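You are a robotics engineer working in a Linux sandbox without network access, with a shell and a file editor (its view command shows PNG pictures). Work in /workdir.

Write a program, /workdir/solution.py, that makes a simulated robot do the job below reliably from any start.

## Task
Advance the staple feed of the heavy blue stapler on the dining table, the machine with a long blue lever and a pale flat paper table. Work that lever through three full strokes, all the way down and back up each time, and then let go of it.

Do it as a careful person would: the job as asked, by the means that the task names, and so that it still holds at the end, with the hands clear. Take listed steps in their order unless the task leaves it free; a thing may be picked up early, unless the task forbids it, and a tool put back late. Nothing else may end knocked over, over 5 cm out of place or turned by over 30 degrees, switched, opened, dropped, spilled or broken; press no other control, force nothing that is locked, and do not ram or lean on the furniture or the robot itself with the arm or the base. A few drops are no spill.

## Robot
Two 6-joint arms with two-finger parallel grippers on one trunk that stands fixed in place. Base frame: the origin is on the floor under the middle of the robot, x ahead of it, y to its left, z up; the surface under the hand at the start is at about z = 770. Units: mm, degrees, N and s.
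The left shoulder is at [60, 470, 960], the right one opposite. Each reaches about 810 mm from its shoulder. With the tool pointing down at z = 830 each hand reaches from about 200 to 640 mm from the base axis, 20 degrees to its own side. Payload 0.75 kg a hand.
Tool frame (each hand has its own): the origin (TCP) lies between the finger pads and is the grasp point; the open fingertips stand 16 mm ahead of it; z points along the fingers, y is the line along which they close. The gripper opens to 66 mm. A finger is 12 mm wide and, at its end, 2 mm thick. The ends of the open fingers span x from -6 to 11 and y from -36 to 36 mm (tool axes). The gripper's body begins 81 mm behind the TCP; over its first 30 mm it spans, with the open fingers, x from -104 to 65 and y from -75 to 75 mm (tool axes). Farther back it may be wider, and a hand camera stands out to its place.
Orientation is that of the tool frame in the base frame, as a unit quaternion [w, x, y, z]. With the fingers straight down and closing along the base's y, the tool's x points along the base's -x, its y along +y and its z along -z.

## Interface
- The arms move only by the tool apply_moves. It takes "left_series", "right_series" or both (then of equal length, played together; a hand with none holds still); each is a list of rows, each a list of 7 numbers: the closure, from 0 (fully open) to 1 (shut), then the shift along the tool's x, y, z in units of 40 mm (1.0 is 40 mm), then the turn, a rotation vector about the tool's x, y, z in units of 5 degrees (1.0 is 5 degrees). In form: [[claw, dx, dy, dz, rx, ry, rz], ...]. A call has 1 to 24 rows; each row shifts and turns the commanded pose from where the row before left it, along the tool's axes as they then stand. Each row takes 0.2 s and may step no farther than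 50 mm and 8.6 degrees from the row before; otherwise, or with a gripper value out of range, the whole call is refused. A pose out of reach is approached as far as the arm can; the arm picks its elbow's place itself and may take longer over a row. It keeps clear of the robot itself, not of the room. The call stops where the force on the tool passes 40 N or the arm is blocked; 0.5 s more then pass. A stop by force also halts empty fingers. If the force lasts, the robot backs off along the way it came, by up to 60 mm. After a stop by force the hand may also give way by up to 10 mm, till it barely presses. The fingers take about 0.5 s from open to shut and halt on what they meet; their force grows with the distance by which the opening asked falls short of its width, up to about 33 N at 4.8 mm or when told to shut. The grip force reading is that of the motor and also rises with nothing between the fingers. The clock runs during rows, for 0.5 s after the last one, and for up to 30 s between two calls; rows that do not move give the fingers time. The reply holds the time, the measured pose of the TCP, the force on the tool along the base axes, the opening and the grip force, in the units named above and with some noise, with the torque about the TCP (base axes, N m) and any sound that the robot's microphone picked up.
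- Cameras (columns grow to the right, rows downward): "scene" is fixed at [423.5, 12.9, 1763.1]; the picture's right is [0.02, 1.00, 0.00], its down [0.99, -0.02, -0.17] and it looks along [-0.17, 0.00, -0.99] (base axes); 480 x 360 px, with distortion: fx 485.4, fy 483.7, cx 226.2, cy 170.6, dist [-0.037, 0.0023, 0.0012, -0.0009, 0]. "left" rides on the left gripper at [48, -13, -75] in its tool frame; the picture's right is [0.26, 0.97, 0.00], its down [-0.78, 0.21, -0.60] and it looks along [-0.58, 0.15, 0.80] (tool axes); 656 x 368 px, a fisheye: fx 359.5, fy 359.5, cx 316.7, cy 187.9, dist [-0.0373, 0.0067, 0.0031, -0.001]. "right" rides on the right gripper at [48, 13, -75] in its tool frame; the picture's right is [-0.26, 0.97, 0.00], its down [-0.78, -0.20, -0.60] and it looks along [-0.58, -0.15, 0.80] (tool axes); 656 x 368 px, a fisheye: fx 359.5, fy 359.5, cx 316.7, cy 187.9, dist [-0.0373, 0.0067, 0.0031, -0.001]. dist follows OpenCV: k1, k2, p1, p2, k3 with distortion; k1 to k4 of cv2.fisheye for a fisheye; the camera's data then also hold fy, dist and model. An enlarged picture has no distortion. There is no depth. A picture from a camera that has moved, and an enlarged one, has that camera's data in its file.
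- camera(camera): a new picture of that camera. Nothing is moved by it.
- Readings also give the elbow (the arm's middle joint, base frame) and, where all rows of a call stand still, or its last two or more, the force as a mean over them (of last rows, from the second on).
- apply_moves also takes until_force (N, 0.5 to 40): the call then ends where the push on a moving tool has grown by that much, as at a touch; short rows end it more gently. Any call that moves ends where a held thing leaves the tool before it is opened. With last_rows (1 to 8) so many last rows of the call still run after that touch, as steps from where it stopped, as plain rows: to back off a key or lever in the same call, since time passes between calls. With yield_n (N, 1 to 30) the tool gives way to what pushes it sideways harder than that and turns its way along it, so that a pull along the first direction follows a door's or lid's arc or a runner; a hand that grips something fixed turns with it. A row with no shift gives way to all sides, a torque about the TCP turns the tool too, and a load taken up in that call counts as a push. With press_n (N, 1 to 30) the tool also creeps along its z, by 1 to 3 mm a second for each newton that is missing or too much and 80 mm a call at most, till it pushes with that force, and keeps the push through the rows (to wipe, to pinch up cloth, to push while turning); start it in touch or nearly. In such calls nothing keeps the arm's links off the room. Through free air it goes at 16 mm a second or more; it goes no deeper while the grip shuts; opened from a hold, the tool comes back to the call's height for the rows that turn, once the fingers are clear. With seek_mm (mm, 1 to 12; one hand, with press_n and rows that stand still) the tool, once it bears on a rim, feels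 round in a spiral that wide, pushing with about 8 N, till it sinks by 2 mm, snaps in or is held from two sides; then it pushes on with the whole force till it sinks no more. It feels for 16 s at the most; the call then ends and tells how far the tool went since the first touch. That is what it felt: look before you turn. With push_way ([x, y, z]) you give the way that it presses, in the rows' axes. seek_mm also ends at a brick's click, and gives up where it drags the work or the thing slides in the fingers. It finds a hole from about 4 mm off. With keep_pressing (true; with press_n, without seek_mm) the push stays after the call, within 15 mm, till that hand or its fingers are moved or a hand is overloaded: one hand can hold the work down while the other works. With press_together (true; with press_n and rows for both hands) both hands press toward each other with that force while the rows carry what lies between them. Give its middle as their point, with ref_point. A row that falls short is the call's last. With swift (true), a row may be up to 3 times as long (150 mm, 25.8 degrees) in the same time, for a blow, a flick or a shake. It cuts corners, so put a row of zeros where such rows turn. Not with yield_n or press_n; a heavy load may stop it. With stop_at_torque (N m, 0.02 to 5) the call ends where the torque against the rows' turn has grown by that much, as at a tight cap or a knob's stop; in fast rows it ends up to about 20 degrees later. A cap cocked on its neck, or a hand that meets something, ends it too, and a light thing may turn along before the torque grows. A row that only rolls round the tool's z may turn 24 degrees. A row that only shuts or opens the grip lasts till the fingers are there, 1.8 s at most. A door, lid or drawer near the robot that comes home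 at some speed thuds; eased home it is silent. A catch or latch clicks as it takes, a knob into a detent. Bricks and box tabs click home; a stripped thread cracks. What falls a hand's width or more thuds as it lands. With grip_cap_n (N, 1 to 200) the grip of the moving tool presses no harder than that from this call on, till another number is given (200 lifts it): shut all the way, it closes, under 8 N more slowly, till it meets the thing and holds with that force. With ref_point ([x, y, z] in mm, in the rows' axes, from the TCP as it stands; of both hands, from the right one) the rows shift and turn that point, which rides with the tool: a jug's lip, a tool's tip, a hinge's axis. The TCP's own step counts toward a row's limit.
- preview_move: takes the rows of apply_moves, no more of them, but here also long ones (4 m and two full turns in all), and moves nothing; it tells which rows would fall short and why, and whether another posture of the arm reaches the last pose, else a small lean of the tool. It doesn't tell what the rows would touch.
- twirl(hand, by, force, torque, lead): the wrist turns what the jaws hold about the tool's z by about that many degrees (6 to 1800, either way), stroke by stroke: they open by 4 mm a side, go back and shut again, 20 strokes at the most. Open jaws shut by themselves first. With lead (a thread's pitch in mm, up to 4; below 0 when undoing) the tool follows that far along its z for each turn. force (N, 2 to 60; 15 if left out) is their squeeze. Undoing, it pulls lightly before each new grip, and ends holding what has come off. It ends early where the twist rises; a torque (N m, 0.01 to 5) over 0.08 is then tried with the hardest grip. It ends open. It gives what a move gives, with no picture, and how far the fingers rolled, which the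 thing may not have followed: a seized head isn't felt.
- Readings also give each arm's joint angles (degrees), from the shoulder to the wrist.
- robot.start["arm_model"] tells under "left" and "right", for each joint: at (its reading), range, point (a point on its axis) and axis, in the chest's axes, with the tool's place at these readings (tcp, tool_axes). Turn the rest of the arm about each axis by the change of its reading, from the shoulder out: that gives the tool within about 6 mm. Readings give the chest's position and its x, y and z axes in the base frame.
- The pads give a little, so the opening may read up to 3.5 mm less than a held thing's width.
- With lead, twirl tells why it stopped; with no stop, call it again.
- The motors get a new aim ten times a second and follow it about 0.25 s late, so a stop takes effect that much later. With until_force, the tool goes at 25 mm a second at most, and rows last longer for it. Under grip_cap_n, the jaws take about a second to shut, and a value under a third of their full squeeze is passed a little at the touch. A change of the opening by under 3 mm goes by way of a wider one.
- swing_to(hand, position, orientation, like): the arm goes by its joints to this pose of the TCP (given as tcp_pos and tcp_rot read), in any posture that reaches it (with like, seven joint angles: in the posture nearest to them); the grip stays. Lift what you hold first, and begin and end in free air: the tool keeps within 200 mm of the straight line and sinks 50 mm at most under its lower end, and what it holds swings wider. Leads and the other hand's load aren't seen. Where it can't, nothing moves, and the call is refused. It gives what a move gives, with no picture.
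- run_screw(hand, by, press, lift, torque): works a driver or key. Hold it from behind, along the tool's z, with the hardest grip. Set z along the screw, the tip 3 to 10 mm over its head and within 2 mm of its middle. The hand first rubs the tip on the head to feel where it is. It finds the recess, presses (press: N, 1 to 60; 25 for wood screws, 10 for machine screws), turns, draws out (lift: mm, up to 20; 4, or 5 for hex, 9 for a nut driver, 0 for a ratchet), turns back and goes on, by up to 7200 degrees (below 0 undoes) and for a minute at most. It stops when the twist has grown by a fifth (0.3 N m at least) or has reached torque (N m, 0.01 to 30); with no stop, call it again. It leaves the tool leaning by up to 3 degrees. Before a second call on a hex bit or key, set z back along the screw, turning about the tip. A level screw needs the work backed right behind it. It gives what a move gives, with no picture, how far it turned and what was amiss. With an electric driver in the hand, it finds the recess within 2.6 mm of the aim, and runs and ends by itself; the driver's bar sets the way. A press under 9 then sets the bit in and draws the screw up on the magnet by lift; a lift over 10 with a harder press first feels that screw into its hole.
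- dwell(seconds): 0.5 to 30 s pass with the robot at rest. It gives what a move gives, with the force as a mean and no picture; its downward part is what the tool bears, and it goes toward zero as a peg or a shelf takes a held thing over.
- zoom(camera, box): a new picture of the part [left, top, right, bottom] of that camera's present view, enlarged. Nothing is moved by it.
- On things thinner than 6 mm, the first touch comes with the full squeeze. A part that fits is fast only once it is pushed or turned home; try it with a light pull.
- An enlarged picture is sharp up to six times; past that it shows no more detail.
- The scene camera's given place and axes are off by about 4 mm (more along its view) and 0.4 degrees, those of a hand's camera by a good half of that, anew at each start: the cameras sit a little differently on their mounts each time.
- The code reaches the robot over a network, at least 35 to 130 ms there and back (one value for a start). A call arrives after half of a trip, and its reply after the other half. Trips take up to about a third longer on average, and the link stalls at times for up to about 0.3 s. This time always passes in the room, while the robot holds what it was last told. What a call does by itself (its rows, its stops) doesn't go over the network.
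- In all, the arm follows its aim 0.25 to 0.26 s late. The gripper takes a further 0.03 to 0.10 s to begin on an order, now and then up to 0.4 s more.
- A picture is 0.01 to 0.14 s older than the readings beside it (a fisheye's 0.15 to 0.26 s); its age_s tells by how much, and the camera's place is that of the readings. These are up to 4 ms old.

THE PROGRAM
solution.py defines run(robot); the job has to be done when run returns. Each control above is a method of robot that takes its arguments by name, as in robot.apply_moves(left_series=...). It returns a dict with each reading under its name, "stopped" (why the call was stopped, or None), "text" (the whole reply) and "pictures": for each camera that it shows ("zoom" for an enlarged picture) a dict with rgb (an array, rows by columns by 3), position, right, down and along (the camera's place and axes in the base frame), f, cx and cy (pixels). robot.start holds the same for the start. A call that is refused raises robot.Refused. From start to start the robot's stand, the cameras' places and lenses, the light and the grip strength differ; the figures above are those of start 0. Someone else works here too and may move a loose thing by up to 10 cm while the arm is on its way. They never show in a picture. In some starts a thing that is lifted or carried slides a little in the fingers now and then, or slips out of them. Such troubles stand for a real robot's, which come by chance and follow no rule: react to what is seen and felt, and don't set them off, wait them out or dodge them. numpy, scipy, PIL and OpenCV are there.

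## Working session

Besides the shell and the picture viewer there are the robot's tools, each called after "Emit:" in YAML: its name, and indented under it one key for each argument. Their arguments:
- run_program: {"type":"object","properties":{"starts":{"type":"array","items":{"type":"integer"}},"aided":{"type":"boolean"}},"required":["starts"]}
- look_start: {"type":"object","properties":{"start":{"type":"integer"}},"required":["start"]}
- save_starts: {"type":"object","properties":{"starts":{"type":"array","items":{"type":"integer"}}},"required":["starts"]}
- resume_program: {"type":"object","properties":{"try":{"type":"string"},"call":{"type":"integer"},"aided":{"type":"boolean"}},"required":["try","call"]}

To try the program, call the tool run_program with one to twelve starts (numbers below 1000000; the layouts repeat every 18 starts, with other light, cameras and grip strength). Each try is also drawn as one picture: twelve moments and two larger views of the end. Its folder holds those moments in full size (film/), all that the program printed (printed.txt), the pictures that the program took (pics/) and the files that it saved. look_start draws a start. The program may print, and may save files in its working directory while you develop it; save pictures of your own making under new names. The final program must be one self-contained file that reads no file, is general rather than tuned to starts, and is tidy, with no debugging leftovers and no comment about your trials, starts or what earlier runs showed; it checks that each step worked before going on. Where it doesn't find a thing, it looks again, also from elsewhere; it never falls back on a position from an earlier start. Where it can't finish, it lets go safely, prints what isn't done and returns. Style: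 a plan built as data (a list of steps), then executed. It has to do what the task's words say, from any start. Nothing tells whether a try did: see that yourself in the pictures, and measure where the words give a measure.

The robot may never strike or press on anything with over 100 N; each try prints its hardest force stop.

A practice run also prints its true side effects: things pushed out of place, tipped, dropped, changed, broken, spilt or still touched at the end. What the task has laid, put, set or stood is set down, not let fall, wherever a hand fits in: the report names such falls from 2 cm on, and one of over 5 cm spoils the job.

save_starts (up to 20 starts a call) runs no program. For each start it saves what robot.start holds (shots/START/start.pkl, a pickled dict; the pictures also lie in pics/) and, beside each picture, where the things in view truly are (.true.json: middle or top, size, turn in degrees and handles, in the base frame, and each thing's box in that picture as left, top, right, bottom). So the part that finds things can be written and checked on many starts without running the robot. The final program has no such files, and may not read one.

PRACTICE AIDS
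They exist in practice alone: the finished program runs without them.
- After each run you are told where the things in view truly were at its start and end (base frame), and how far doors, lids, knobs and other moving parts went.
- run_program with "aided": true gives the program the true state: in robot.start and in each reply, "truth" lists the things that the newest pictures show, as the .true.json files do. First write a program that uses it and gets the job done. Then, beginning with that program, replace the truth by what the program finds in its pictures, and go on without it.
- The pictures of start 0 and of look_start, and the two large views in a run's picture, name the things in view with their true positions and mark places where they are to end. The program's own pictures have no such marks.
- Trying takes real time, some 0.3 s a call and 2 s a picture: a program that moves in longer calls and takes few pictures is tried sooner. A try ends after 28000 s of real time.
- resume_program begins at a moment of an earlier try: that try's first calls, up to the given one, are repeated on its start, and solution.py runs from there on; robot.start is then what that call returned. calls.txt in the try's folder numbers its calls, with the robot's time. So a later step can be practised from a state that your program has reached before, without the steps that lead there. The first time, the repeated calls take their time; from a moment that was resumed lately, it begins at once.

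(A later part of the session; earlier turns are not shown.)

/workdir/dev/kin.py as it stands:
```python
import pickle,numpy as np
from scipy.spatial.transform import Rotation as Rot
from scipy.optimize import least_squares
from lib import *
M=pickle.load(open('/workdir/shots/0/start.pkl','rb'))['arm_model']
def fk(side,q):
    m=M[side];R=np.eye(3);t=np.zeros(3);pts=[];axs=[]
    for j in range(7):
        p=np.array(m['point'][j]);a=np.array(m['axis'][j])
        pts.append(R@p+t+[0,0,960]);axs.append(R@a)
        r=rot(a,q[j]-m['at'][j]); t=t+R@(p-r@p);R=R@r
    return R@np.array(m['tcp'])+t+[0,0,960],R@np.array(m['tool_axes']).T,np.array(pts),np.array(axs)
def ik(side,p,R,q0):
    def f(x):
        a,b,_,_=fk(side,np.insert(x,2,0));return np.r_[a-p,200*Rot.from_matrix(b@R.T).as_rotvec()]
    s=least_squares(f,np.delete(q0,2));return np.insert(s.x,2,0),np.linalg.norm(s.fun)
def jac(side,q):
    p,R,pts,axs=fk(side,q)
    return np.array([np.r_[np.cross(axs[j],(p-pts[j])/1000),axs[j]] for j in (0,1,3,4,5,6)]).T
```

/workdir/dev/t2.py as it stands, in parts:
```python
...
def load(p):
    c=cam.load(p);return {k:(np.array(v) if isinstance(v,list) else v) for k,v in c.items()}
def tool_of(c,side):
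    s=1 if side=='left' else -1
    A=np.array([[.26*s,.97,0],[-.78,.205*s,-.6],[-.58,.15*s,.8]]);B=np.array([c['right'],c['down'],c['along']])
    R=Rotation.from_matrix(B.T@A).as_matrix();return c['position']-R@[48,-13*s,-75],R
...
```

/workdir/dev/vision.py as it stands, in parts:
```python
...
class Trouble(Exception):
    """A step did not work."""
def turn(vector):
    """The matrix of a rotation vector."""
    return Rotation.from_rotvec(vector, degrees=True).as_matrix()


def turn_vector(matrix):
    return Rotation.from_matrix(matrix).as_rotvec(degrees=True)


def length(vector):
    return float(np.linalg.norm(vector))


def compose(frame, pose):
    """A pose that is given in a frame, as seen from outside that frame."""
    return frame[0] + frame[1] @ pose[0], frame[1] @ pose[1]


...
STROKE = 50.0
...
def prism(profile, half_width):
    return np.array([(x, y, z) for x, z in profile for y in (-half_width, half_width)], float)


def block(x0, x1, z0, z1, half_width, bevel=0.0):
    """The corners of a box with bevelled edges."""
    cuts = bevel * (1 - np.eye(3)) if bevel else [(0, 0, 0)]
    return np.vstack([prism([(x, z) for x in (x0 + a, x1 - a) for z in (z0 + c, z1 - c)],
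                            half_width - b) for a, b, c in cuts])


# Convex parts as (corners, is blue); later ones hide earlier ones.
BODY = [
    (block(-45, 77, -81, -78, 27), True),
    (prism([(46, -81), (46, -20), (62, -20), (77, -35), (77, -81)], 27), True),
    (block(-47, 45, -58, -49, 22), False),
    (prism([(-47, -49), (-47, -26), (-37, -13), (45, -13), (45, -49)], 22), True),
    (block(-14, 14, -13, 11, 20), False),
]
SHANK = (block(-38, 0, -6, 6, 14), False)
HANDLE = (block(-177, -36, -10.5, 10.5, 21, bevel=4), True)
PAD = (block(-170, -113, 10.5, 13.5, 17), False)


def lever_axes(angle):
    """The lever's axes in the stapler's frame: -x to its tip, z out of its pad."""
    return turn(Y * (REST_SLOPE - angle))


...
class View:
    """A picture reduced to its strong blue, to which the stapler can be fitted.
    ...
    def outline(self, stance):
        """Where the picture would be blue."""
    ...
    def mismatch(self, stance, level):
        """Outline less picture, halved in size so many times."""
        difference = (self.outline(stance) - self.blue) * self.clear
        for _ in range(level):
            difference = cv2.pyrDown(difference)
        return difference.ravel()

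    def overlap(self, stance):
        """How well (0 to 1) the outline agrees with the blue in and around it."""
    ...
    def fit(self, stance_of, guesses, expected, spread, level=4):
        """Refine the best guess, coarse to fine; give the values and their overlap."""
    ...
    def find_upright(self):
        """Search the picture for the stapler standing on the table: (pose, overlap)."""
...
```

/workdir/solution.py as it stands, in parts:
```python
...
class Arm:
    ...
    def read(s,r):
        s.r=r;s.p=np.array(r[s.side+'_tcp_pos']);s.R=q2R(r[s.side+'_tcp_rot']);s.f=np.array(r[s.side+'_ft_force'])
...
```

View /workdir/pics/c.png

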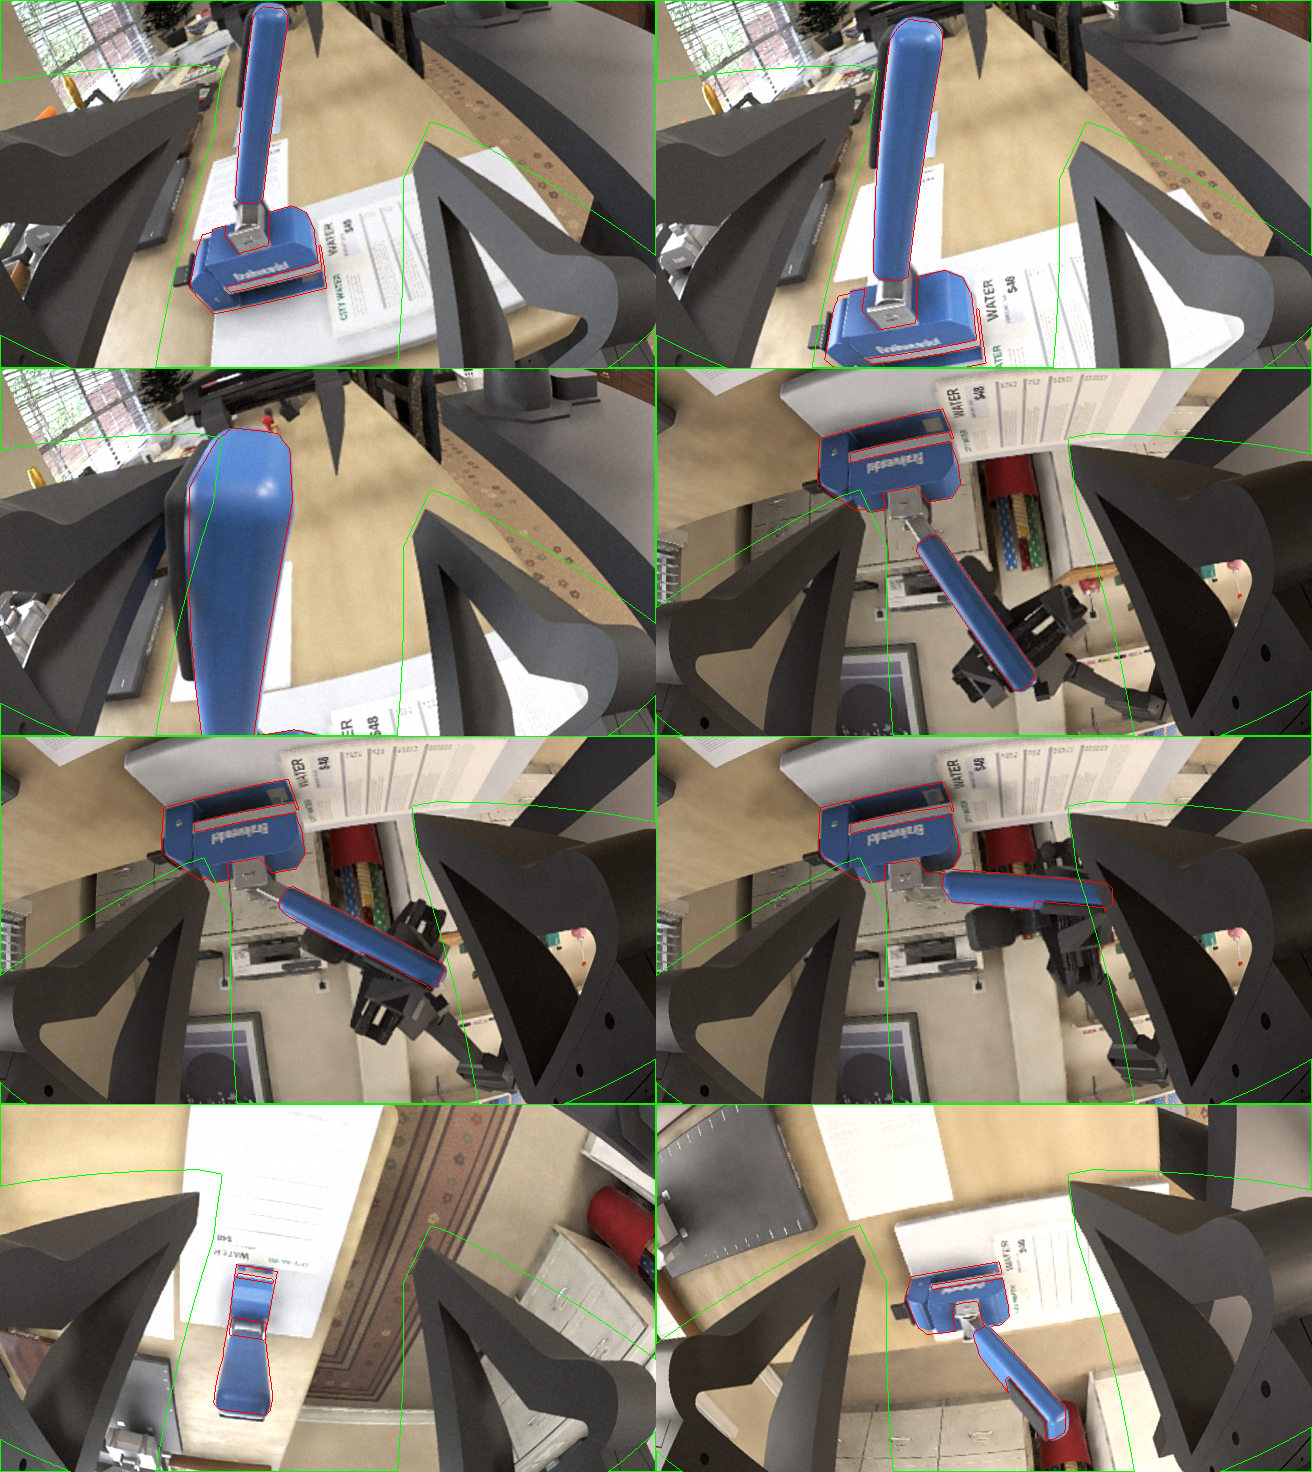

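```bash
cd /workdir/dev; cat > t3.py <<'EOF'
from t2 import *
import vision as V
names=dict(L1=177,L0=36,T=10.5,W=21,B=4,p1=170,p0=113,pt=13.5,pw=17,fx=45,rx=77,rw=27,rz=20,rc=62,rd=35,hx=47,hx1=45,hw=22,hz=13,hc=37,hd=26,m0=58,m1=49,bx=14,bz=11,bw=20,fz=78)
def setm(d):
    g=dict(zip(names,d));globals().update({'_'+k:v for k,v in g.items()})
    V.BODY=[(block(-_fx,_rx,-81,-_fz,_rw),True),(prism([(46,-81),(46,-_rz),(_rc,-_rz),(_rx,-_rd),(_rx,-81)],_rw),True),(block(-_hx,_hx1,-_m0,-_m1,_hw),False),
      (prism([(-_hx,-_m1),(-_hx,-_hd),(-_hc,-_hz),(_hx1,-_hz),(_hx1,-_m1)],_hw),True),(block(-_bx,_bx,-_hz,_bz,_bw),False)]
    V.HANDLE=(block(-_L1,-_L0,-_T,_T,_W,_B),True);V.PAD=(block(-_p1,-_p0,_T,_pt,_pw),False)
P=np.array([526,20,871.]);items=[]
for n,ang in [('005_start7/pics/005_left',0),('005_start7/pics/008_left',0),('005_start7/pics/010_left',0),('005_start7/pics/011_right',0),('005_start7/pics/023_right',27.1),('005_start7/pics/037_right',50),('003_start7/pics/016_left',0),('003_start7/pics/004_right',0),('003_start7/pics/009_right',0),('003_start7/pics/019_right',0),('003_start7/pics/001_zoom',0)]:
    c=load('/workdir/runs/'+n);z='zoom' in n;T=(P,0) if z else tool_of(c,n.split('_')[-1]);v=View(c,None if z else T)
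    def st(x,T=T,ang=ang):
        Q=turn(x[3:6]).T;return (T[0]+Q@(P-T[0]-x[:3]),Q),ang
    sp=np.array([6]*3+[.4]*3) if z else np.array([12]*3+[4]*3)
    x,ov=v.fit(st,[np.r_[a*c['right']+b*c['down'],0,0,0] for a in range(-45,46,15) for b in range(-45,46,15)],np.zeros(6),sp)
    items.append([v,st,x,sp,n])
d0=np.array(list(names.values()),float);d=d0.copy();nd=len(d)
for it in range(8):
    N=nd+6*len(items);H=np.zeros((N,N));g=np.zeros(N);H[:nd,:nd]+=np.eye(nd)*1;g[:nd]+=(d-d0)*1;tot=0
    for i,(v,st,x,sp,n) in enumerate(items):
        def f(y): setm(y[:nd]);return np.r_[v.mismatch(st(y[nd:]),1),2*y[nd:]/sp]
        y=np.r_[d,x];r=f(y);tot+=r@r;h=np.r_[[.6]*nd,[.5]*3,[.2]*3]
        J=np.array([(f(y+e)-f(y-e))/(2*e.sum()) for e in np.diag(h)]);ix=np.r_[:nd,nd+6*i:nd+6*i+6]
        H[np.ix_(ix,ix)]+=J@J.T;g[ix]+=J@r
    s=-np.linalg.solve(H,g)*1.4;d+=s[:nd]
    for i,a in enumerate(items):a[2]=a[2]+s[nd+6*i:nd+6*i+6]
    print(round(tot),end=' ')
setm(d);print({k:round(float(v),1) for k,v in zip(names,d)})
for v,st,x,sp,n in items: print(n,x,round(v.overlap(st(x)),3))
EOF
python3 t3.py
```

```text
4729 3154 2730 2606 2566 2538 2536 2527 {'L1': 177.3, 'L0': 33.4, 'T': 9.8, 'W': 18.2, 'B': 3.2, 'p1': 171.0, 'p0': 114.2, 'pt': 13.5, 'pw': 16.5, 'fx': 41.6, 'rx': 75.9, 'rw': 22.7, 'rz': 23.3, 'rc': 60.8, 'rd': 34.4, 'hx': 46.1, 'hx1': 46.4, 'hw': 22.1, 'hz': 15.1, 'hc': 36.4, 'hd': 26.6, 'm0': 64.2, 'm1': 48.5, 'bx': 10.6, 'bz': 8.6, 'bw': 21.8, 'fz': 81.2}
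005_start7/pics/005_left [-20.8  -5.6  -2.7   1.7  -3.5  -4.8] 0.905
005_start7/pics/008_left [-18.3  -3.5  -3.7   1.2  -3.1  -5. ] 0.909
005_start7/pics/010_left [-20.3  -5.3  -2.6   1.6  -3.   -5.1] 0.969
005_start7/pics/011_right [-12.7  -3.3   0.4  -0.7  -3.5   3.7] 0.871
005_start7/pics/023_right [-11.6  -2.3  -2.4  -0.5  -4.    4.1] 0.852
005_start7/pics/037_right [-14.2  -6.  -11.8   2.2  -4.3   3.4] 0.817
003_start7/pics/016_left [-0.8  2.5  0.5  3.   0.2 -0.3] 0.903
003_start7/pics/004_right [-6.8 -4.5  9.1 -0.4 -0.7  3.5] 0.906
003_start7/pics/009_right [-14.7  -3.2  -2.7   0.1  -5.    3.4] 0.852
003_start7/pics/019_right [-12.6  -2.3   7.1  -0.4  -0.9   3.2] 0.904
003_start7/pics/001_zoom [ 1.1  5.3  3.9  0.2 -0.1 -0.1] 0.878
```

```bash
cd /workdir/dev; python3 - <<'EOF'
s=open('vision.py').read()
a=s.index('BODY = [');b=s.index('def lever_axes')
s=s[:a]+'''BODY = [
    (block(-42, 76, -82, -81, 23), True),
    (prism([(46, -81), (46, -23), (61, -23), (76, -34), (76, -81)], 23), True),
    (block(-46, 46, -63, -49, 22), False),
    (prism([(-46, -49), (-46, -27), (-36, -15), (46, -15), (46, -49)], 22), True),
    (block(-12, 12, -15, 9, 21), False),
]
SHANK = (block(-36, 0, -6, 6, 14), False)
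HANDLE = (block(-177, -34, -10, 10, 19, bevel=3.5), True)
PAD = (block(-171, -114, 10, 13.5, 16.5), False)


'''+s[b:]
open('vision.py','w').write(s)
EOF
cat > control.py <<'EOF'


# ----------------------------------------------------------------------------------
# Moving

def line(start, end, step):
    """Evenly spaced poses after start, up to end."""
    shift, twist = end[0] - start[0], turn_vector(end[1] @ start[1].T)
    count = max(1, int(np.ceil(max(length(shift), 4 * length(twist)) / step)))
    return [(start[0] + shift * k, turn(twist * k) @ start[1])
            for k in np.arange(1, count + 1) / count]


def gap(first, second):
    """The distance and the angle between two poses."""
    return length(first[0] - second[0]), length(turn_vector(first[1] @ second[1].T))


class Arm:
    """One arm.  Its bias (shift, rotation vector) leads from readings to true poses."""

    def __init__(self, robot, name):
        self.robot, self.name = robot, name
        self.note(robot.start)
        self.aim = self.reading
        self.closure = 0.0
        self.bias = np.zeros(6)
        picture = robot.start["pictures"][name]
        camera = np.array([picture[axis] for axis in ("right", "down", "along")])
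        self.tool_in_camera = (camera @ (self.reading[0] - picture["position"]),
                               turn(turn_vector(camera @ self.reading[1])))

    def note(self, reply):
        w, x, y, z = reply[f"{self.name}_tcp_rot"]
        self.reading = (np.array(reply[f"{self.name}_tcp_pos"], float),
                        Rotation.from_quat([x, y, z, w]).as_matrix())
        self.width = reply[f"{self.name}_width"]

    @property
    def pose(self):
        return self.reading[0] + self.bias[:3], turn(self.bias[3:]) @ self.reading[1]

    def as_read(self, pose):
        return pose[0] - self.bias[:3], turn(-self.bias[3:]) @ pose[1]

    def as_seen(self, pose, bias):
        """Where a thing appears to be for this hand's camera, given the bias."""
        undo = turn(-bias[3:])
        return self.reading[0] + undo @ (pose[0] - self.reading[0] - bias[:3]), undo @ pose[1]

    def follow(self, aims):
        """Command these poses, one a row; tell whether that ran without a stop."""
        for first in range(0, len(aims), 24):
            rows = []
            for aim in aims[first:first + 24]:
                back = self.aim[1].T
                rows.append(np.r_[self.closure, back @ (aim[0] - self.aim[0]) / 40,
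                                  turn_vector(back @ aim[1]) / 5].tolist())
                self.aim = aim
            reply = self.robot.apply_moves(**{f"{self.name}_series": rows})
            self.note(reply)
            if reply["stopped"]:
                self.aim = self.reading
                return False
        return True

    def go(self, pose, step=25.0, within=20.0):
        """Go straight to a true pose through free air, making up for the joints' sag."""
        goal = aim = self.as_read(pose)
        stops = 0
        for _ in range(6):
            if not self.follow(line(self.aim, aim, step)):
                stops, step, aim = stops + 1, step / 2, goal
                if stops == 3:
                    raise Trouble(f"the {self.name} hand is held up")
                continue
            if gap(self.reading, self.aim)[0] > 30:
                self.aim = self.reading
                raise Trouble(f"the {self.name} hand does not reach its place")
            if gap(self.reading, goal)[0] < within:
                return
            aim = aim[0] + 0.7 * (goal[0] - self.reading[0]), goal[1]
        if gap(self.reading, goal)[0] > within + 8:
            raise Trouble(f"the {self.name} hand does not settle at its place")

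    def set_fingers(self, closure):
        self.closure = closure
        self.follow([self.aim] * 3)

    def look(self):
        """A view from this hand, taken at rest."""
        self.note(self.robot.dwell(seconds=0.5))
        return View(self.robot.camera(camera=self.name)["pictures"][self.name], self.reading)

    def sight(self, stapler):
        """Find the bias from how the stapler, with its lever up, looks from this hand."""
        view = self.look()
        right, down = view.picture["right"], view.picture["down"]
        guesses = [self.bias + np.r_[a * right + b * down, 0, 0, 0]
                   for a in range(-60, 61, 15) for b in range(-60, 61, 15)]
        bias, overlap = view.fit(lambda v: (self.as_seen(stapler, v), 0.0),
                                 guesses, self.bias, (12, 12, 12, 3, 3, 3))
        if overlap < MIN_OVERLAP or length(bias[3:]) > 15:
            raise Trouble(f"the {self.name} hand does not see the stapler where it was")
        self.bias = bias


# ----------------------------------------------------------------------------------
# The job

MIN_OVERLAP = 0.55
GRIP_RADIUS = 148.0         # from the hinge to the fingers
GRIP_MIDDLE = 1.75          # the middle of lever and pad, over the lever's axis
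HELD_WIDTHS = (17.0, 36.0)  # openings with the lever between the fingers
STAND_OFF = 160.0           # beside the lever, where the whole stapler is in view
TRAVEL_HEIGHT = 240.0       # over the hinge, clear of the lever's tip
SPRING_LEAD = 15.0          # command beyond the lower stop that the spring takes up anyway
MAX_LEAD = 65.0


def grip_pose(side, angle, back=0.0, lead=0.0):
    """The working hand in the stapler's frame, fingers over and under the lever."""
    inward, _, normal = lever_axes(angle).T
    position = -GRIP_RADIUS * inward + (GRIP_MIDDLE - lead) * normal + back * side * Y
    return position, np.column_stack([-inward, np.cross(side * Y, inward), -side * Y])


def watch_pose(side):
    """The watching camera in the stapler's frame, the whole stroke between its fingers."""
    outward = -lever_axes(20.0)[:, 0]
    position = np.array([-50.0, 300.0 * side, 70.0])
    along = 55.0 * outward - position
    right = np.cross(outward, along)
    axes = np.column_stack([right, np.cross(along, right), along])
    return position, axes / np.linalg.norm(axes, axis=0)


class Job:
    def __init__(self, robot):
        self.robot = robot
        self.arms = {1: Arm(robot, "left"), -1: Arm(robot, "right")}
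        self.side = 1           # of the working hand
        self.stapler = None
        self.angle = 0.0        # of the lever, as last measured
        self.zero = 0.0         # what the watching camera measures with the lever at rest
        self.lead = 0.0         # how far the command lies below the lever's arc
        self.engaged = False    # whether the fingers may be round the lever

    @property
    def worker(self):
        return self.arms[self.side]

    @property
    def watcher(self):
        return self.arms[-self.side]

    @property
    def holding(self):
        return self.worker.closure == 1 and HELD_WIDTHS[0] < self.worker.width < HELD_WIDTHS[1]

    def grip(self, angle, back=0.0, lead=0.0):
        return compose(self.stapler, grip_pose(self.side, angle, back, lead))

    def scene(self):
        return View(self.robot.camera(camera="scene")["pictures"]["scene"])

    def views(self):
        """Ever more views: from where the hands are, then with the hands drawn aside."""
        for place in (None, (280, 260, 1130), (380, 220, 1130)):
            if place:
                for side, arm in self.arms.items():
                    arm.go((np.array(place) * (1, side, 1), turn(-25 * side * X) @ turn(180 * Y)))
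            yield self.scene()
            for arm in self.arms.values():
                yield arm.look()

    def locate(self):
        for arm in self.arms.values():
            arm.bias = np.zeros(6)
        for view in self.views():
            pose, overlap = view.find_upright()
            if overlap > MIN_OVERLAP:
                self.stapler = pose
                return
        raise Trouble("the stapler is not to be seen")

    def flank(self):
        """Bring a hand to each side of the lever and learn where they truly are."""
        self.side = 1 if self.grip(STROKE / 2)[0][1] > 0 else -1
        camera = compose(self.stapler, watch_pose(-self.side))
        places = [(self.worker, self.grip(0.0, back=STAND_OFF)),
                  (self.watcher, compose(camera, self.watcher.tool_in_camera))]
        for arm, place in places:
            arm.go(self.overhead(place))
        self.check_unmoved()
        for arm, place in places:
            arm.go(place)
        for arm, _ in places:
            arm.sight(self.stapler)
        self.check_unmoved()
        self.zero = 0.0
        self.zero = self.measure()
        self.angle = 0.0
        if abs(self.zero) > 4:
            raise Trouble("the lever is not at its rest")

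    def overhead(self, pose):
        return np.r_[pose[0][:2], self.stapler[0][2] + TRAVEL_HEIGHT], pose[1]

    def check_unmoved(self):
        pose, overlap = self.scene().find_upright()
        if overlap > MIN_OVERLAP:
            distance, angle = gap(pose, self.stapler)
            if distance > 12 or angle > 5:
                raise Trouble("the stapler has moved")

    def measure(self):
        """The lever's angle, as the watching camera sees it."""
        def stance_of(v):
            shifted = compose(self.stapler, (v[1] * X + v[2] * Z, np.eye(3)))
            return self.watcher.as_seen(shifted, self.watcher.bias), v[0]

        guesses = [(angle, 0, 0) for angle in range(-5, 60, 5)]
        for _ in range(2):
            values, overlap = self.watcher.look().fit(stance_of, guesses, np.zeros(3),
                                                      (1000, 3, 3), level=3)
            if overlap > MIN_OVERLAP and length(values[1:]) < 12:
                self.angle = values[0] - self.zero
                return self.angle
        raise Trouble("the stapler is no longer seen at its place")

    def take_hold(self):
        hand = self.worker
        for back in (75.0, 0.0):
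            self.engaged = back == 0
            before = hand.bias
            hand.go(self.grip(0.0, back), step=12, within=4)
            hand.sight(self.stapler)
            if length((hand.bias - before)[:3]) > 15:
                raise Trouble("the stapler has moved")
        if gap(hand.pose, self.grip(0.0))[0] > 4:
            hand.go(self.grip(0.0), step=6, within=4)
        hand.set_fingers(1.0)
        self.lead = 0.0
        if not self.holding:
            raise Trouble("the fingers missed the lever")

    def sweep(self, angle, lead):
        """Carry the lever along its arc; tell whether that ran without a stop."""
        travel = GRIP_RADIUS * np.radians(abs(angle - self.angle)) + abs(lead - self.lead)
        stations = np.linspace((self.angle, self.lead), (angle, lead), int(travel / 7) + 2)
        aims = [self.worker.as_read(self.grip(a, lead=b)) for a, b in stations[1:]]
        self.angle, self.lead = angle, lead
        return self.worker.follow(line(self.worker.aim, aims[0], 14) + aims[1:])

    def nudge(self, angle, by):
        """Change the lead at an end of the arc; tell whether that ran without a stop."""
        self.lead += by
        aim = self.worker.as_read(self.grip(angle, lead=self.lead))
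        return self.worker.follow(line(self.worker.aim, aim, 4))

    def check_move(self, ran):
        """Measure the lever after a move with it."""
        self.measure()
        if not self.holding:
            raise Trouble("the lever slipped out of the fingers")
        if not ran:
            raise Trouble(f"the hand was stopped with the lever at {self.angle:.0f} degrees")

    def press(self):
        """Push the lever down until it is at the end of its stroke and goes no farther."""
        self.check_move(self.sweep(STROKE, SPRING_LEAD))
        while self.lead < MAX_LEAD:
            before = self.angle
            missing = GRIP_RADIUS * np.radians(STROKE - before)
            self.check_move(self.nudge(STROKE, np.clip(missing + 3, 4, 12)))
            if self.angle > STROKE - 2 and self.angle - before < 0.25:
                return
        raise Trouble(f"the lever went down by only {self.angle:.0f} degrees")

    def lift(self):
        """Bring the lever back up to its rest."""
        self.check_move(self.sweep(0.0, 0.0))
        while self.angle > 0.4 and self.lead > -20:
            before = self.angle
            self.check_move(self.nudge(0.0, -min(GRIP_RADIUS * np.radians(before) + 2, 10)))
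            if self.angle < 1.5 and before - self.angle < 0.15:
                break
        if self.angle > 1.5:
            raise Trouble(f"the lever stays {self.angle:.0f} degrees under its rest")

    def let_go(self):
        """Ease the lever up if it is held down, open the fingers and draw them away."""
        hand = self.worker
        if self.holding and self.angle > 3:
            self.sweep(0.0, 0.0)
        if hand.closure:
            hand.set_fingers(0.0)
        if self.engaged:
            if hand.width < 55:
                hand.set_fingers(0.0)
                raise Trouble("the fingers did not open")
            position, axes = hand.pose
            hand.go((position - STAND_OFF * axes[:, 2], axes), step=15)
            self.engaged = False

    def check_rest(self):
        if abs(self.measure()) > 2:
            raise Trouble(f"the free lever stands at {self.angle:.0f} degrees")

    def raise_hands(self):
        for arm in self.arms.values():
            if self.stapler and arm.pose[0][2] < self.overhead(arm.pose)[0][2] - 25:
                arm.go(self.overhead(arm.pose))


# Steps as (name, action, what to do before it is tried again).
LOOK_ANEW = [Job.let_go, Job.raise_hands, Job.locate]
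GRIP_ANEW = [*LOOK_ANEW, Job.flank, Job.take_hold]
PLAN = [
    ("find the stapler", Job.locate, []),
    ("bring the hands beside it", Job.flank, LOOK_ANEW),
    ("take hold of the lever", Job.take_hold, [*LOOK_ANEW, Job.flank]),
    *[(f"stroke {number} {way}", action, GRIP_ANEW) for number in (1, 2, 3)
      for way, action in (("down", Job.press), ("up", Job.lift))],
    ("let go of the lever", Job.let_go, []),
    ("see that the lever stays up", Job.check_rest, []),
    ("raise the hands clear", Job.raise_hands, []),
]
TRIES = 3


def attempt(job, name, actions):
    """Run actions in their order; tell whether all of them worked."""
    try:
        for action in actions:
            action(job)
    except (Trouble, job.robot.Refused) as trouble:
        print(f"{name}: {trouble}")
        return False
    return True


def run(robot):
    job = Job(robot)
    for index, (name, action, remedy) in enumerate(PLAN):
        tries = [[action]] + [[*remedy, action]] * (TRIES - 1)
        if not any(attempt(job, name, actions) for actions in tries):
            attempt(job, "give up safely", [Job.let_go, Job.raise_hands])
            print("NOT DONE: " + "; ".join(step[0] for step in PLAN[index:]))
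            return
        print(f"{name}: done (lever at {job.angle:.1f} degrees)")
EOF
cat > debug.py <<'EOF'

# ---- development logging
np.set_printoptions(precision=1, suppress=True, linewidth=200)
_run=run;_S={}
class _R:
    def __init__(s,r): s._r=r
    def __getattr__(s,k):
        f=getattr(s._r,k)
        if k not in('apply_moves','dwell','camera'): return f
        def g(**a):
            r=f(**a)
            t={x['name']:x for x in r.get('truth',[])}
            if 'heavy stapler lever' in t:_S['lv']=(t['heavy stapler lever']['now'],t['heavy stapler lever']['pivot'])
            _S['r']=r
            e=[l for l in r['text'].split('\n') if not l.startswith(('left','right','chest','clock','taken'))]
            if e or r.get('stopped'): print('   !!',e,r.get('stopped'))
            return r
        return g
_f=Arm.follow
def _follow(s,aims):
    ok=_f(s,aims);r=_S['r'];f=np.array(r[s.name+'_ft_force'])
    print('   mv',s.name,r['clock'],len(aims),'aim',s.aim[0],'err',s.reading[0]-s.aim[0],turn_vector(s.reading[1]@s.aim[1].T),'f',f,'|f|',round(length(f),1),'w',s.width,_S.get('lv'));return ok
Arm.follow=_follow
_fit=View.fit
def _fit2(s,*a,**k):
    v,o=_fit(s,*a,**k);print('   fit',len(v),[round(float(x),2) for x in v],round(o,3),_S.get('lv'));return v,o
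View.fit=_fit2
def run(robot):
    _S.clear();_run(_R(robot));print(' \n'*1300)
EOF
cat vision.py control.py debug.py > ../solution.py
```

```text
(no output)
```

Emit:
run_program:
  starts: [7,2,0]
  aided: true

```text
start 7: the program ran to its end; ended at 39 s after 27 calls; force stops 0; side effects: none; picture: runs/008_start7/film.png
truly, at the start (base frame, mm): heavy stapler lever middle [483.0, 20.0, 959.0], turned to -0.0 degrees (shut 0.0, open 50.0); bill booklet middle [390.0, 25.0, 791.0], turned -90.0 degrees; heavy stapler middle [428.0, 20.0, 826.0], turned -90.0 degrees; heavy stapler staple magazine middle [573.0, 20.0, 827.0], slid to 0.0 (shut 0.0, open 85.0)
truly, at the end (base frame, mm): heavy stapler lever middle [483.0, 20.0, 959.0], turned to -0.0 degrees (shut 0.0, open 50.0); heavy stapler staple magazine middle [573.0, 20.0, 827.0], slid to 0.0 (shut 0.0, open 85.0); heavy stapler middle [428.0, 20.0, 826.0], turned -90.0 degrees; bill booklet middle [390.0, 25.0, 791.0], turned -90.0 degrees; bill booklet middle [592.0, -190.0, 771.0], turned 178.0 degrees; small envelope middle [575.0, -395.0, 772.0], turned -92.0 degrees
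truly, parts that move: heavy stapler lever turns from 0 (shut) to 50 (open) degrees: -0 at the start, -0 to -0 on the way, -0 at the end; heavy stapler staple magazine slides from 0 (shut) to 85 (open) mm: 0 at the start, 0 to 0 on the way, 0 at the end

start 2: the program ran to its end; ended at 48 s after 27 calls; force stops 0; side effects: none; picture: runs/008_start2/film.png
truly, at the start (base frame, mm): heavy stapler lever middle [483.0, -30.0, 959.0], turned to -0.0 degrees (shut 0.0, open 50.0); bill booklet middle [390.0, -25.0, 791.0], turned -90.0 degrees; heavy stapler middle [427.0, -30.0, 826.0], turned -90.0 degrees; heavy stapler staple magazine middle [573.0, -30.0, 827.0], slid to 0.0 (shut 0.0, open 85.0)
truly, at the end (base frame, mm): heavy stapler lever middle [483.0, -30.0, 959.0], turned to -0.0 degrees (shut 0.0, open 50.0); heavy stapler staple magazine middle [573.0, -30.0, 827.0], slid to 0.0 (shut 0.0, open 85.0); heavy stapler middle [427.0, -30.0, 826.0], turned -90.0 degrees; bill booklet middle [390.0, -25.0, 791.0], turned -90.0 degrees; bill booklet middle [592.0, -240.0, 771.0], turned 178.0 degrees; small envelope middle [575.0, -445.0, 772.0], turned -92.0 degrees
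truly, parts that move: heavy stapler lever turns from 0 (shut) to 50 (open) degrees: -0 at the start, -0 to -0 on the way, -0 at the end; heavy stapler staple magazine slides from 0 (shut) to 85 (open) mm: 0 at the start, 0 to 0 on the way, 0 at the end

start 0: the program ran to its end; ended at 49 s after 27 calls; force stops 0; side effects: none; picture: runs/008_start0/film.png
truly, at the start (base frame, mm): heavy stapler lever middle [433.0, 20.0, 959.0], turned to -0.0 degrees (shut 0.0, open 50.0); bill booklet middle [340.0, 25.0, 791.0], turned -90.0 degrees; heavy stapler middle [378.0, 20.0, 826.0], turned -90.0 degrees; heavy stapler staple magazine middle [523.0, 20.0, 827.0], slid to 0.0 (shut 0.0, open 85.0)
truly, at the end (base frame, mm): heavy stapler lever middle [433.0, 20.0, 959.0], turned to -0.0 degrees (shut 0.0, open 50.0); heavy stapler staple magazine middle [523.0, 20.0, 827.0], slid to 0.0 (shut 0.0, open 85.0); heavy stapler middle [378.0, 20.0, 826.0], turned -90.0 degrees; bill booklet middle [340.0, 25.0, 791.0], turned -90.0 degrees; bill booklet middle [542.0, -190.0, 771.0], turned 178.0 degrees; small envelope middle [525.0, -395.0, 772.0], turned -92.0 degrees
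truly, parts that move: heavy stapler lever turns from 0 (shut) to 50 (open) degrees: -0 at the start, -0 to -0 on the way, -0 at the end; heavy stapler staple magazine slides from 0 (shut) to 85 (open) mm: 0 at the start, 0 to 0 on the way, 0 at the end
```

```bash
cd /workdir/runs; grep -v '^ *$' 008_start7/printed.txt | cut -c1-420 | head -14; grep -h -v '^ ' 008_start[02]/printed.txt | cut -c1-100
```

```text
   fit 4 [524.41, 14.53, 870.96, -0.41] 0.872 (-0.0, [526.0, 20.0, 871.0])
find the stapler: done (lever at 0.0 degrees)
   mv left 4.7 17 aim [ 457.6  175.  1111. ] err [-3.1  1.4  6.7] [-0.1 -0.8 -0.5] f [ 3.4 -0.2  5.2] |f| 6.2 w 66.0 (-0.0, [526.0, 20.0, 871.0])
   mv right 9.7 22 aim [ 479.6 -196.2 1111. ] err [-3.5 -1.4  1.4] [ 0.3  0.  -0.3] f [-13.9  -3.   -5.3] |f| 15.2 w 66.0 (-0.0, [526.0, 20.0, 871.0])
   fit 4 [524.2, 14.57, 870.99, -0.44] 0.872 (-0.0, [526.0, 20.0, 871.0])
   mv left 12.0 5 aim [ 457.6  175.  1002.5] err [ 2.8 -0.1  7.4] [-0.2 -0.7  0.1] f [ 3.4 -0.3  6.1] |f| 7.0 w 66.0 (-0.0, [526.0, 20.0, 871.0])
   mv right 13.7 8 aim [ 479.6 -196.2  927.2] err [ 0.6  0.4 78.1] [ 1.6  1.3 -1. ] f [ 2.7 -1.   8.4] |f| 8.9 w 66.0 (-0.0, [526.0, 20.0, 871.0])
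bring the hands beside it: the right hand does not reach its place
   mv left 15.3 5 aim [ 460.4  174.9 1111. ] err [  2.8   0.6 -16.4] [ 0.1  2.4 -0.4] f [-1.7 -0.4 -8.8] |f| 9.0 w 66.0 (-0.0, [526.0, 20.0, 871.0])
   mv right 16.9 5 aim [ 480.2 -195.8 1111. ] err [  0.    1.7 -24.7] [-2.1  0.8  0.8] f [ 0.6  0.8 -8.5] |f| 8.6 w 66.0 (-0.0, [526.0, 20.0, 871.0])
   mv right 17.6 1 aim [ 480.2 -197.  1128.2] err [  0.4   3.4 -24.4] [-2.2  1.   0.9] f [ 0.8  2.  -9.1] |f| 9.4 w 66.0 (-0.0, [526.0, 20.0, 871.0])
   fit 4 [524.09, 14.44, 870.99, -0.57] 0.871 (-0.0, [526.0, 20.0, 871.0])
   mv left 19.3 1 aim [ 457.7  175.1 1111. ] err [  5.7   0.8 -14.5] [ 0.   2.3 -0.2] f [ 3.6 -1.5 -8.8] |f| 9.6 w 66.0 (-0.0, [526.0, 20.0, 871.0])
   mv right 20.1 1 aim [ 478.7 -196.2 1111. ] err [  1.1   2.6 -11.9] [-1.7 -0.1  1.2] f [11.3  3.1  4.1] |f| 12.4 w 66.0 (-0.0, [526.0, 20.0, 871.0])
find the stapler: done (lever at 0.0 degrees)
bring the hands beside it: the right hand does not reach its place
bring the hands beside it: the right hand does not reach its place
bring the hands beside it: the right hand does not reach its place
NOT DONE: bring the hands beside it; take hold of the lever; stroke 1 down; stroke 1 up; stroke 2 do

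find the stapler: done (lever at 0.0 degrees)
bring the hands beside it: the left hand does not reach its place
bring the hands beside it: the left hand does not reach its place
bring the hands beside it: the left hand does not reach its place
NOT DONE: bring the hands beside it; take hold of the lever; stroke 1 down; stroke 1 up; stroke 2 do
```

```bash
cd /workdir/dev; cat > e3.py <<'EOF'
np.set_printoptions(precision=1, suppress=True, linewidth=200)
class _R:
    def __init__(s,r): s._r=r
    def __getattr__(s,k):
        f=getattr(s._r,k)
        if k!='apply_moves': return f
        def g(**a):
            p=s._r.preview_move(**a);print('PREVIEW',{k:v for k,v in p.items() if k not in('truth',)})
            r=f(**a);print([l for l in r['text'].split('\n') if not l.startswith(('left_','chest','clock','right_t','right_w','right_g'))]);return r
        return g
def run(robot):
    job=Job(_R(robot));job.locate()
    camera = compose(job.stapler, watch_pose(-1));pl=compose(camera, job.watcher.tool_in_camera)
    try:
        job.watcher.go(job.overhead(pl));job.watcher.go(pl)
    except Trouble as e: print(e)
EOF
cat vision.py control.py e3.py > ../solution.py
```

```text
(no output)
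```

Emit:
run_program:
  starts: [7]
  aided: true

```text
start 7: the program ran to its end; ended at 8 s after 5 calls; force stops 0; side effects: none; picture: runs/009_start7/film.png
truly, at the start (base frame, mm): heavy stapler lever middle [483.0, 20.0, 959.0], turned to -0.0 degrees (shut 0.0, open 50.0); bill booklet middle [390.0, 25.0, 791.0], turned -90.0 degrees; heavy stapler middle [428.0, 20.0, 826.0], turned -90.0 degrees; heavy stapler staple magazine middle [573.0, 20.0, 827.0], slid to 0.0 (shut 0.0, open 85.0)
truly, at the end (base frame, mm): heavy stapler lever middle [483.0, 20.0, 959.0], turned to -0.0 degrees (shut 0.0, open 50.0); bill booklet middle [592.0, -190.0, 771.0], turned 178.0 degrees; heavy stapler staple magazine middle [573.0, 20.0, 827.0], slid to 0.0 (shut 0.0, open 85.0); heavy stapler middle [428.0, 20.0, 826.0], turned -90.0 degrees; bill booklet middle [390.0, 25.0, 791.0], turned -90.0 degrees; small envelope middle [575.0, -395.0, 772.0], turned -92.0 degrees
truly, parts that move: heavy stapler lever turns from 0 (shut) to 50 (open) degrees: -0 at the start, -0 to -0 on the way, -0 at the end; heavy stapler staple magazine slides from 0 (shut) to 85 (open) mm: 0 at the start, 0 to 0 on the way, 0 at the end
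PREVIEW {'stopped': None, 'text': 'every row is in reach', 'every row is in reach': '', 'pictures': {}}
['right_ft_force: [-14.0, -3.0, -5.6]', 'right_joint angles: [21.1, -2.1, 0.0, 102.6, 56.2, 38.2, -141.5]', 'right_elbow: [104.8, -451.9, 1262.0]', "right joints allow a turn about the tool's z of: [310.0, -30.0]"]
PREVIEW {'stopped': None, 'text': 'right hand would fall short: row 6, 7, 8 (row 6: joint 6 at its end (1 is at the shoulder); short by 25.0 mm and 1.0 degrees; another posture of the arm reaches the last pose)', 'right hand would fall short': 'row 6, 7, 8 (row 6: joint 6 at its end (1 is at the shoulder); short by 25.0 mm and 1.0 degrees; another posture of the arm reaches the last pose)', 'pictures': {}}
['right_ft_force: [2.8, -0.6, 7.9]', 'right_joint angles: [20.9, 5.9, 0.0, 114.7, 84.5, 31.7, -173.5]', 'right_elbow: [144.0, -438.1, 1251.8]', 'right hand out of reach, approached as far as the arm can: row 6 (row 6: joint 6 at its end (1 is at the shoulder); short by 25.0 mm and 1.0 degrees)', "right joints allow a turn about the tool's z of: [350.0, 0.0]"]
the right hand does not reach its place
```

```bash
cd /workdir/dev; cat > k2.py <<'EOF'
from kin import *
exec(open('vision.py').read()+open('control.py').read())
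class R0: start=pickle.load(open('/workdir/shots/0/start.pkl','rb'))
arm=Arm(R0,'right')
def wp(side,roll,pos,look):
    down=-lever_axes(roll)[:,0];position=np.array(pos,float)*(1,side,1)
    along=np.array(look)-position;right=np.cross(down,along)
    axes=np.column_stack([right,np.cross(along,right),along]);return position,axes/np.linalg.norm(axes,axis=0)
pic=dict(R0.start['pictures']['right']);o=[]
for roll,pos,look in [(-28,(-50,300,90),(-50,0,45)),(-10,(-50,300,90),(-50,0,45)),(-10,(-50,300,130),(-50,0,40)),(0,(-30,300,130),(-45,0,40)),(-20,(-40,320,120),(-55,0,35)),(-28,(-40,320,100),(-60,0,40))]:
    print(roll,pos)
    for P in ([476,20,871],[526,30,871],[476,0,871],[426,0,871],[626,0,871],[526,120,871]):
        S=(np.array(P,float),np.eye(3));C=compose(S,wp(-1,roll,pos,look));T=compose(C,arm.tool_in_camera)
        q=np.array(M['right']['at']);H=(np.r_[T[0][:2],1111],T[1]);qs=[]
        for p,R in line(arm.reading,H,60)+line(H,T,60): q,e=ik('right',p,R,q);qs.append(q)
        print('  ',P,T[0],q,round(e),'min|q5|',np.abs(qs)[:,5].min().round())
    pic.update(position=C[0],right=C[1][:,0],down=C[1][:,1],along=C[1][:,2]);v=View(pic,T)
    o.append(cv2.resize(np.dstack([v.outline((S,0)),v.outline((S,50)),1-v.clear])*255,None,fx=.6,fy=.6))
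cv2.imwrite('/workdir/pics/c.png',np.vstack([np.hstack(o[:3]),np.hstack(o[3:])]))
EOF
python3 k2.py 2>&1 | grep -v WARN
```

```text
-28 (-50, 300, 90)
   [476, 20, 871] [ 426.3 -192.1  941.7] [  20.6   14.4    0.   106.    53.4   55.  -114.8] 0 min|q5| 55.0
   [526, 30, 871] [ 476.3 -182.1  941.7] [  19.5   22.8    0.    92.8   50.8   58.7 -110.9] 0 min|q5| 59.0
   [476, 0, 871] [ 426.3 -212.1  941.7] [  17.8   13.4    0.   107.6   53.3   56.6 -117. ] 0 min|q5| 57.0
   [426, 0, 871] [ 376.3 -212.1  941.7] [  20.4    5.7    0.   118.5   55.7   52.9 -118.7] 0 min|q5| 53.0
   [626, 0, 871] [ 576.3 -212.1  941.7] [  12.8   39.7    0.    63.6   46.3   71.6 -105.4] 0 min|q5| 72.0
   [526, 120, 871] [476.3 -92.1 941.7] [ 29.7  29.5   0.   81.7  48.6  54.4 -99.6] 0 min|q5| 54.0
-10 (-50, 300, 90)
   [476, 20, 871] [ 428.2 -192.   942.1] [  22.4    9.7    0.   114.3   61.4   41.6 -135.6] 0 min|q5| 42.0
   [526, 30, 871] [ 478.2 -182.   942.1] [  21.1   17.7    0.   102.2   57.5   44.6 -131.4] 0 min|q5| 45.0
   [476, 0, 871] [ 428.2 -212.   942.1] [  19.4    8.5    0.   115.9   61.5   43.5 -138. ] 0 min|q5| 44.0
   [426, 0, 871] [ 378.2 -212.   942.1] [  22.6    1.     0.   126.1   64.6   40.1 -139.8] 0 min|q5| 40.0
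   [626, 0, 871] [ 578.2 -212.   942.1] [  13.6   32.8    0.    77.    50.9   56.  -125.9] 0 min|q5| 56.0
   [526, 120, 871] [478.2 -92.  942.1] [  31.9   24.4    0.    91.4   52.7   39.1 -118.1] 0 min|q5| 39.0
-10 (-50, 300, 130)
   [476, 20, 871] [ 428.2 -195.6  969.8] [  25.     6.3    0.   108.8   42.    44.2 -116.8] 0 min|q5| 44.0
   [526, 30, 871] [ 478.2 -185.6  969.8] [  23.3   14.9    0.    96.7   40.2   47.8 -115.2] 0 min|q5| 48.0
   [476, 0, 871] [ 428.2 -215.6  969.8] [  22.1    4.9    0.   110.6   43.    45.6 -120. ] 0 min|q5| 46.0
   [426, 0, 871] [ 378.2 -215.6  969.8] [  25.6   -3.     0.   120.4   43.6   42.1 -118.6] 0 min|q5| 42.0
   [626, 0, 871] [ 578.2 -215.6  969.8] [  15.6   30.8    0.    71.3   37.8   59.8 -114.9] 0 min|q5| 60.0
   [526, 120, 871] [478.2 -95.6 969.8] [  33.8   22.6    0.    84.8   33.8   45.2 -100.9] 0 min|q5| 45.0
0 (-30, 300, 130)
   [476, 20, 871] [ 444.9 -195.4  970.3] [  24.     7.2    0.   109.3   47.1   39.9 -132.2] 0 min|q5| 40.0
   [526, 30, 871] [ 494.9 -185.4  970.3] [  22.5   15.7    0.    97.1   44.6   43.5 -129.7] 0 min|q5| 44.0
   [476, 0, 871] [ 444.9 -215.4  970.3] [  21.1    5.9    0.   111.    48.3   41.6 -135.4] 0 min|q5| 42.0
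   [426, 0, 871] [ 394.9 -215.4  970.3] [  24.4   -2.     0.   121.    49.4   38.  -134.8] 0 min|q5| 38.0
   [626, 0, 871] [ 594.9 -215.4  970.3] [  14.9   31.6    0.    71.4   41.1   55.5 -128. ] 0 min|q5| 56.0
   [526, 120, 871] [494.9 -95.4 970.3] [  33.    23.2    0.    85.4   37.    40.2 -114.5] 0 min|q5| 40.0
-20 (-40, 320, 120)
   [476, 20, 871] [ 433.2 -214.7  962.3] [  19.8   10.4    0.   104.6   43.8   55.3 -115.4] 0 min|q5| 55.0
   [526, 30, 871] [ 483.2 -204.7  962.3] [  18.8   19.1    0.    91.6   42.    59.  -112.7] 0 min|q5| 59.0
   [476, 0, 871] [ 433.2 -234.7  962.3] [  17.     9.3    0.   106.1   44.    56.8 -118. ] 0 min|q5| 57.0
   [426, 0, 871] [ 383.2 -234.7  962.3] [  19.5    1.2    0.   116.8   45.3   53.3 -118.3] 0 min|q5| 53.0
   [626, 0, 871] [ 583.2 -234.7  962.3] [  12.2   36.8    0.    62.3   39.    72.1 -109.8] 0 min|q5| 72.0
   [526, 120, 871] [ 483.2 -114.7  962.3] [  29.2   25.9    0.    80.8   38.8   55.7 -100.7] 0 min|q5| 56.0
-28 (-40, 320, 100)
   [476, 20, 871] [ 430.9 -213.   948.6] [  17.8   14.5    0.   103.2   48.8   60.6 -115.2] 0 min|q5| 61.0
   [526, 30, 871] [ 480.9 -203.   948.6] [  17.1   23.2    0.    89.7   46.9   64.4 -111.6] 0 min|q5| 64.0
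   [476, 0, 871] [ 430.9 -233.   948.6] [  15.1   13.6    0.   104.6   48.6   62.1 -117.4] 0 min|q5| 62.0
   [426, 0, 871] [ 380.9 -233.   948.6] [  17.2    5.7    0.   115.9   50.4   58.6 -118.9] 0 min|q5| 59.0
   [626, 0, 871] [ 580.9 -233.   948.6] [ 10.9  87.9   0.  -35.7  46.6 112.5 -72.9] 0 min|q5| 80.0
   [526, 120, 871] [ 480.9 -113.   948.6] [  27.4   29.4    0.    79.3   45.5   60.3 -100.7] 0 min|q5| 60.0
```

View /workdir/pics/c.png

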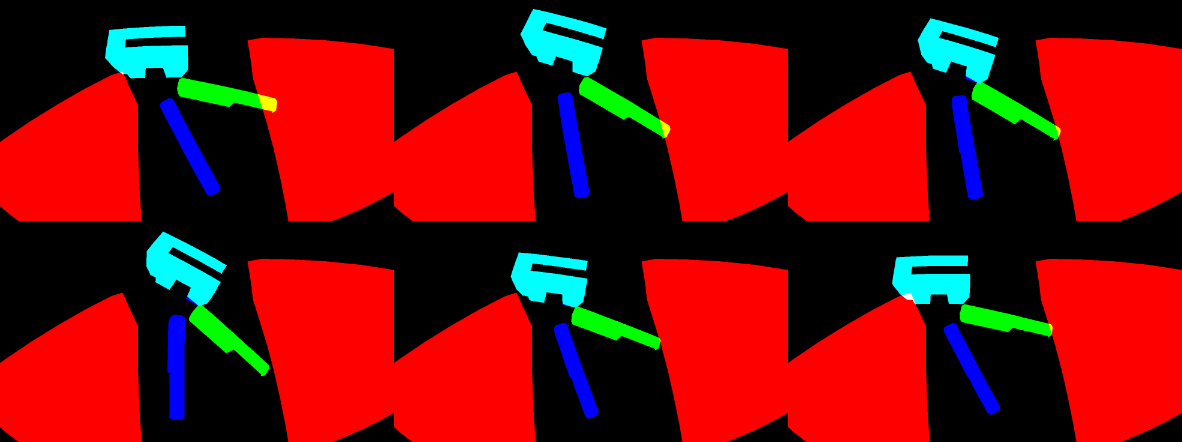

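```bash
cd /workdir/dev; python3 - <<'EOF'
s=open('control.py').read()
s=s.replace('''    outward = -lever_axes(20.0)[:, 0]
    position = np.array([-50.0, 300.0 * side, 70.0])
    along = 55.0 * outward - position
    right = np.cross(outward, along)
''','''    position = np.array([-45.0, 315.0 * side, 105.0])
    along = np.array([-55.0, 0.0, 35.0]) - position
    right = np.cross(turn(-18 * Y) @ Z, along)
''')
s=s.replace('''            if reply["stopped"]:
                self.aim''','''            if reply["stopped"] or "out of reach" in reply["text"]:
                self.aim''')
s=s.replace('''            if gap(self.reading, self.aim)[0] > 30:
                self.aim = self.reading
                raise Trouble(f"the {self.name} hand does not reach its place")
''','')
s=s.replace('within=20.0','within=30.0')
s=s.replace('''            arm.sight(self.stapler)
        self.check_unmoved()
''','''            arm.sight(self.stapler)
        self.watcher.go(places[1][1])
        self.watcher.sight(self.stapler)
        self.check_unmoved()
''')
open('control.py','w').write(s)
s=open('debug.py').read()
s=s.replace("('left','right','chest'","('left_','right_','left joints','right joints','chest'")
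open('debug.py','w').write(s)
EOF
cat vision.py control.py debug.py > ../solution.py
```

```text
(no output)
```

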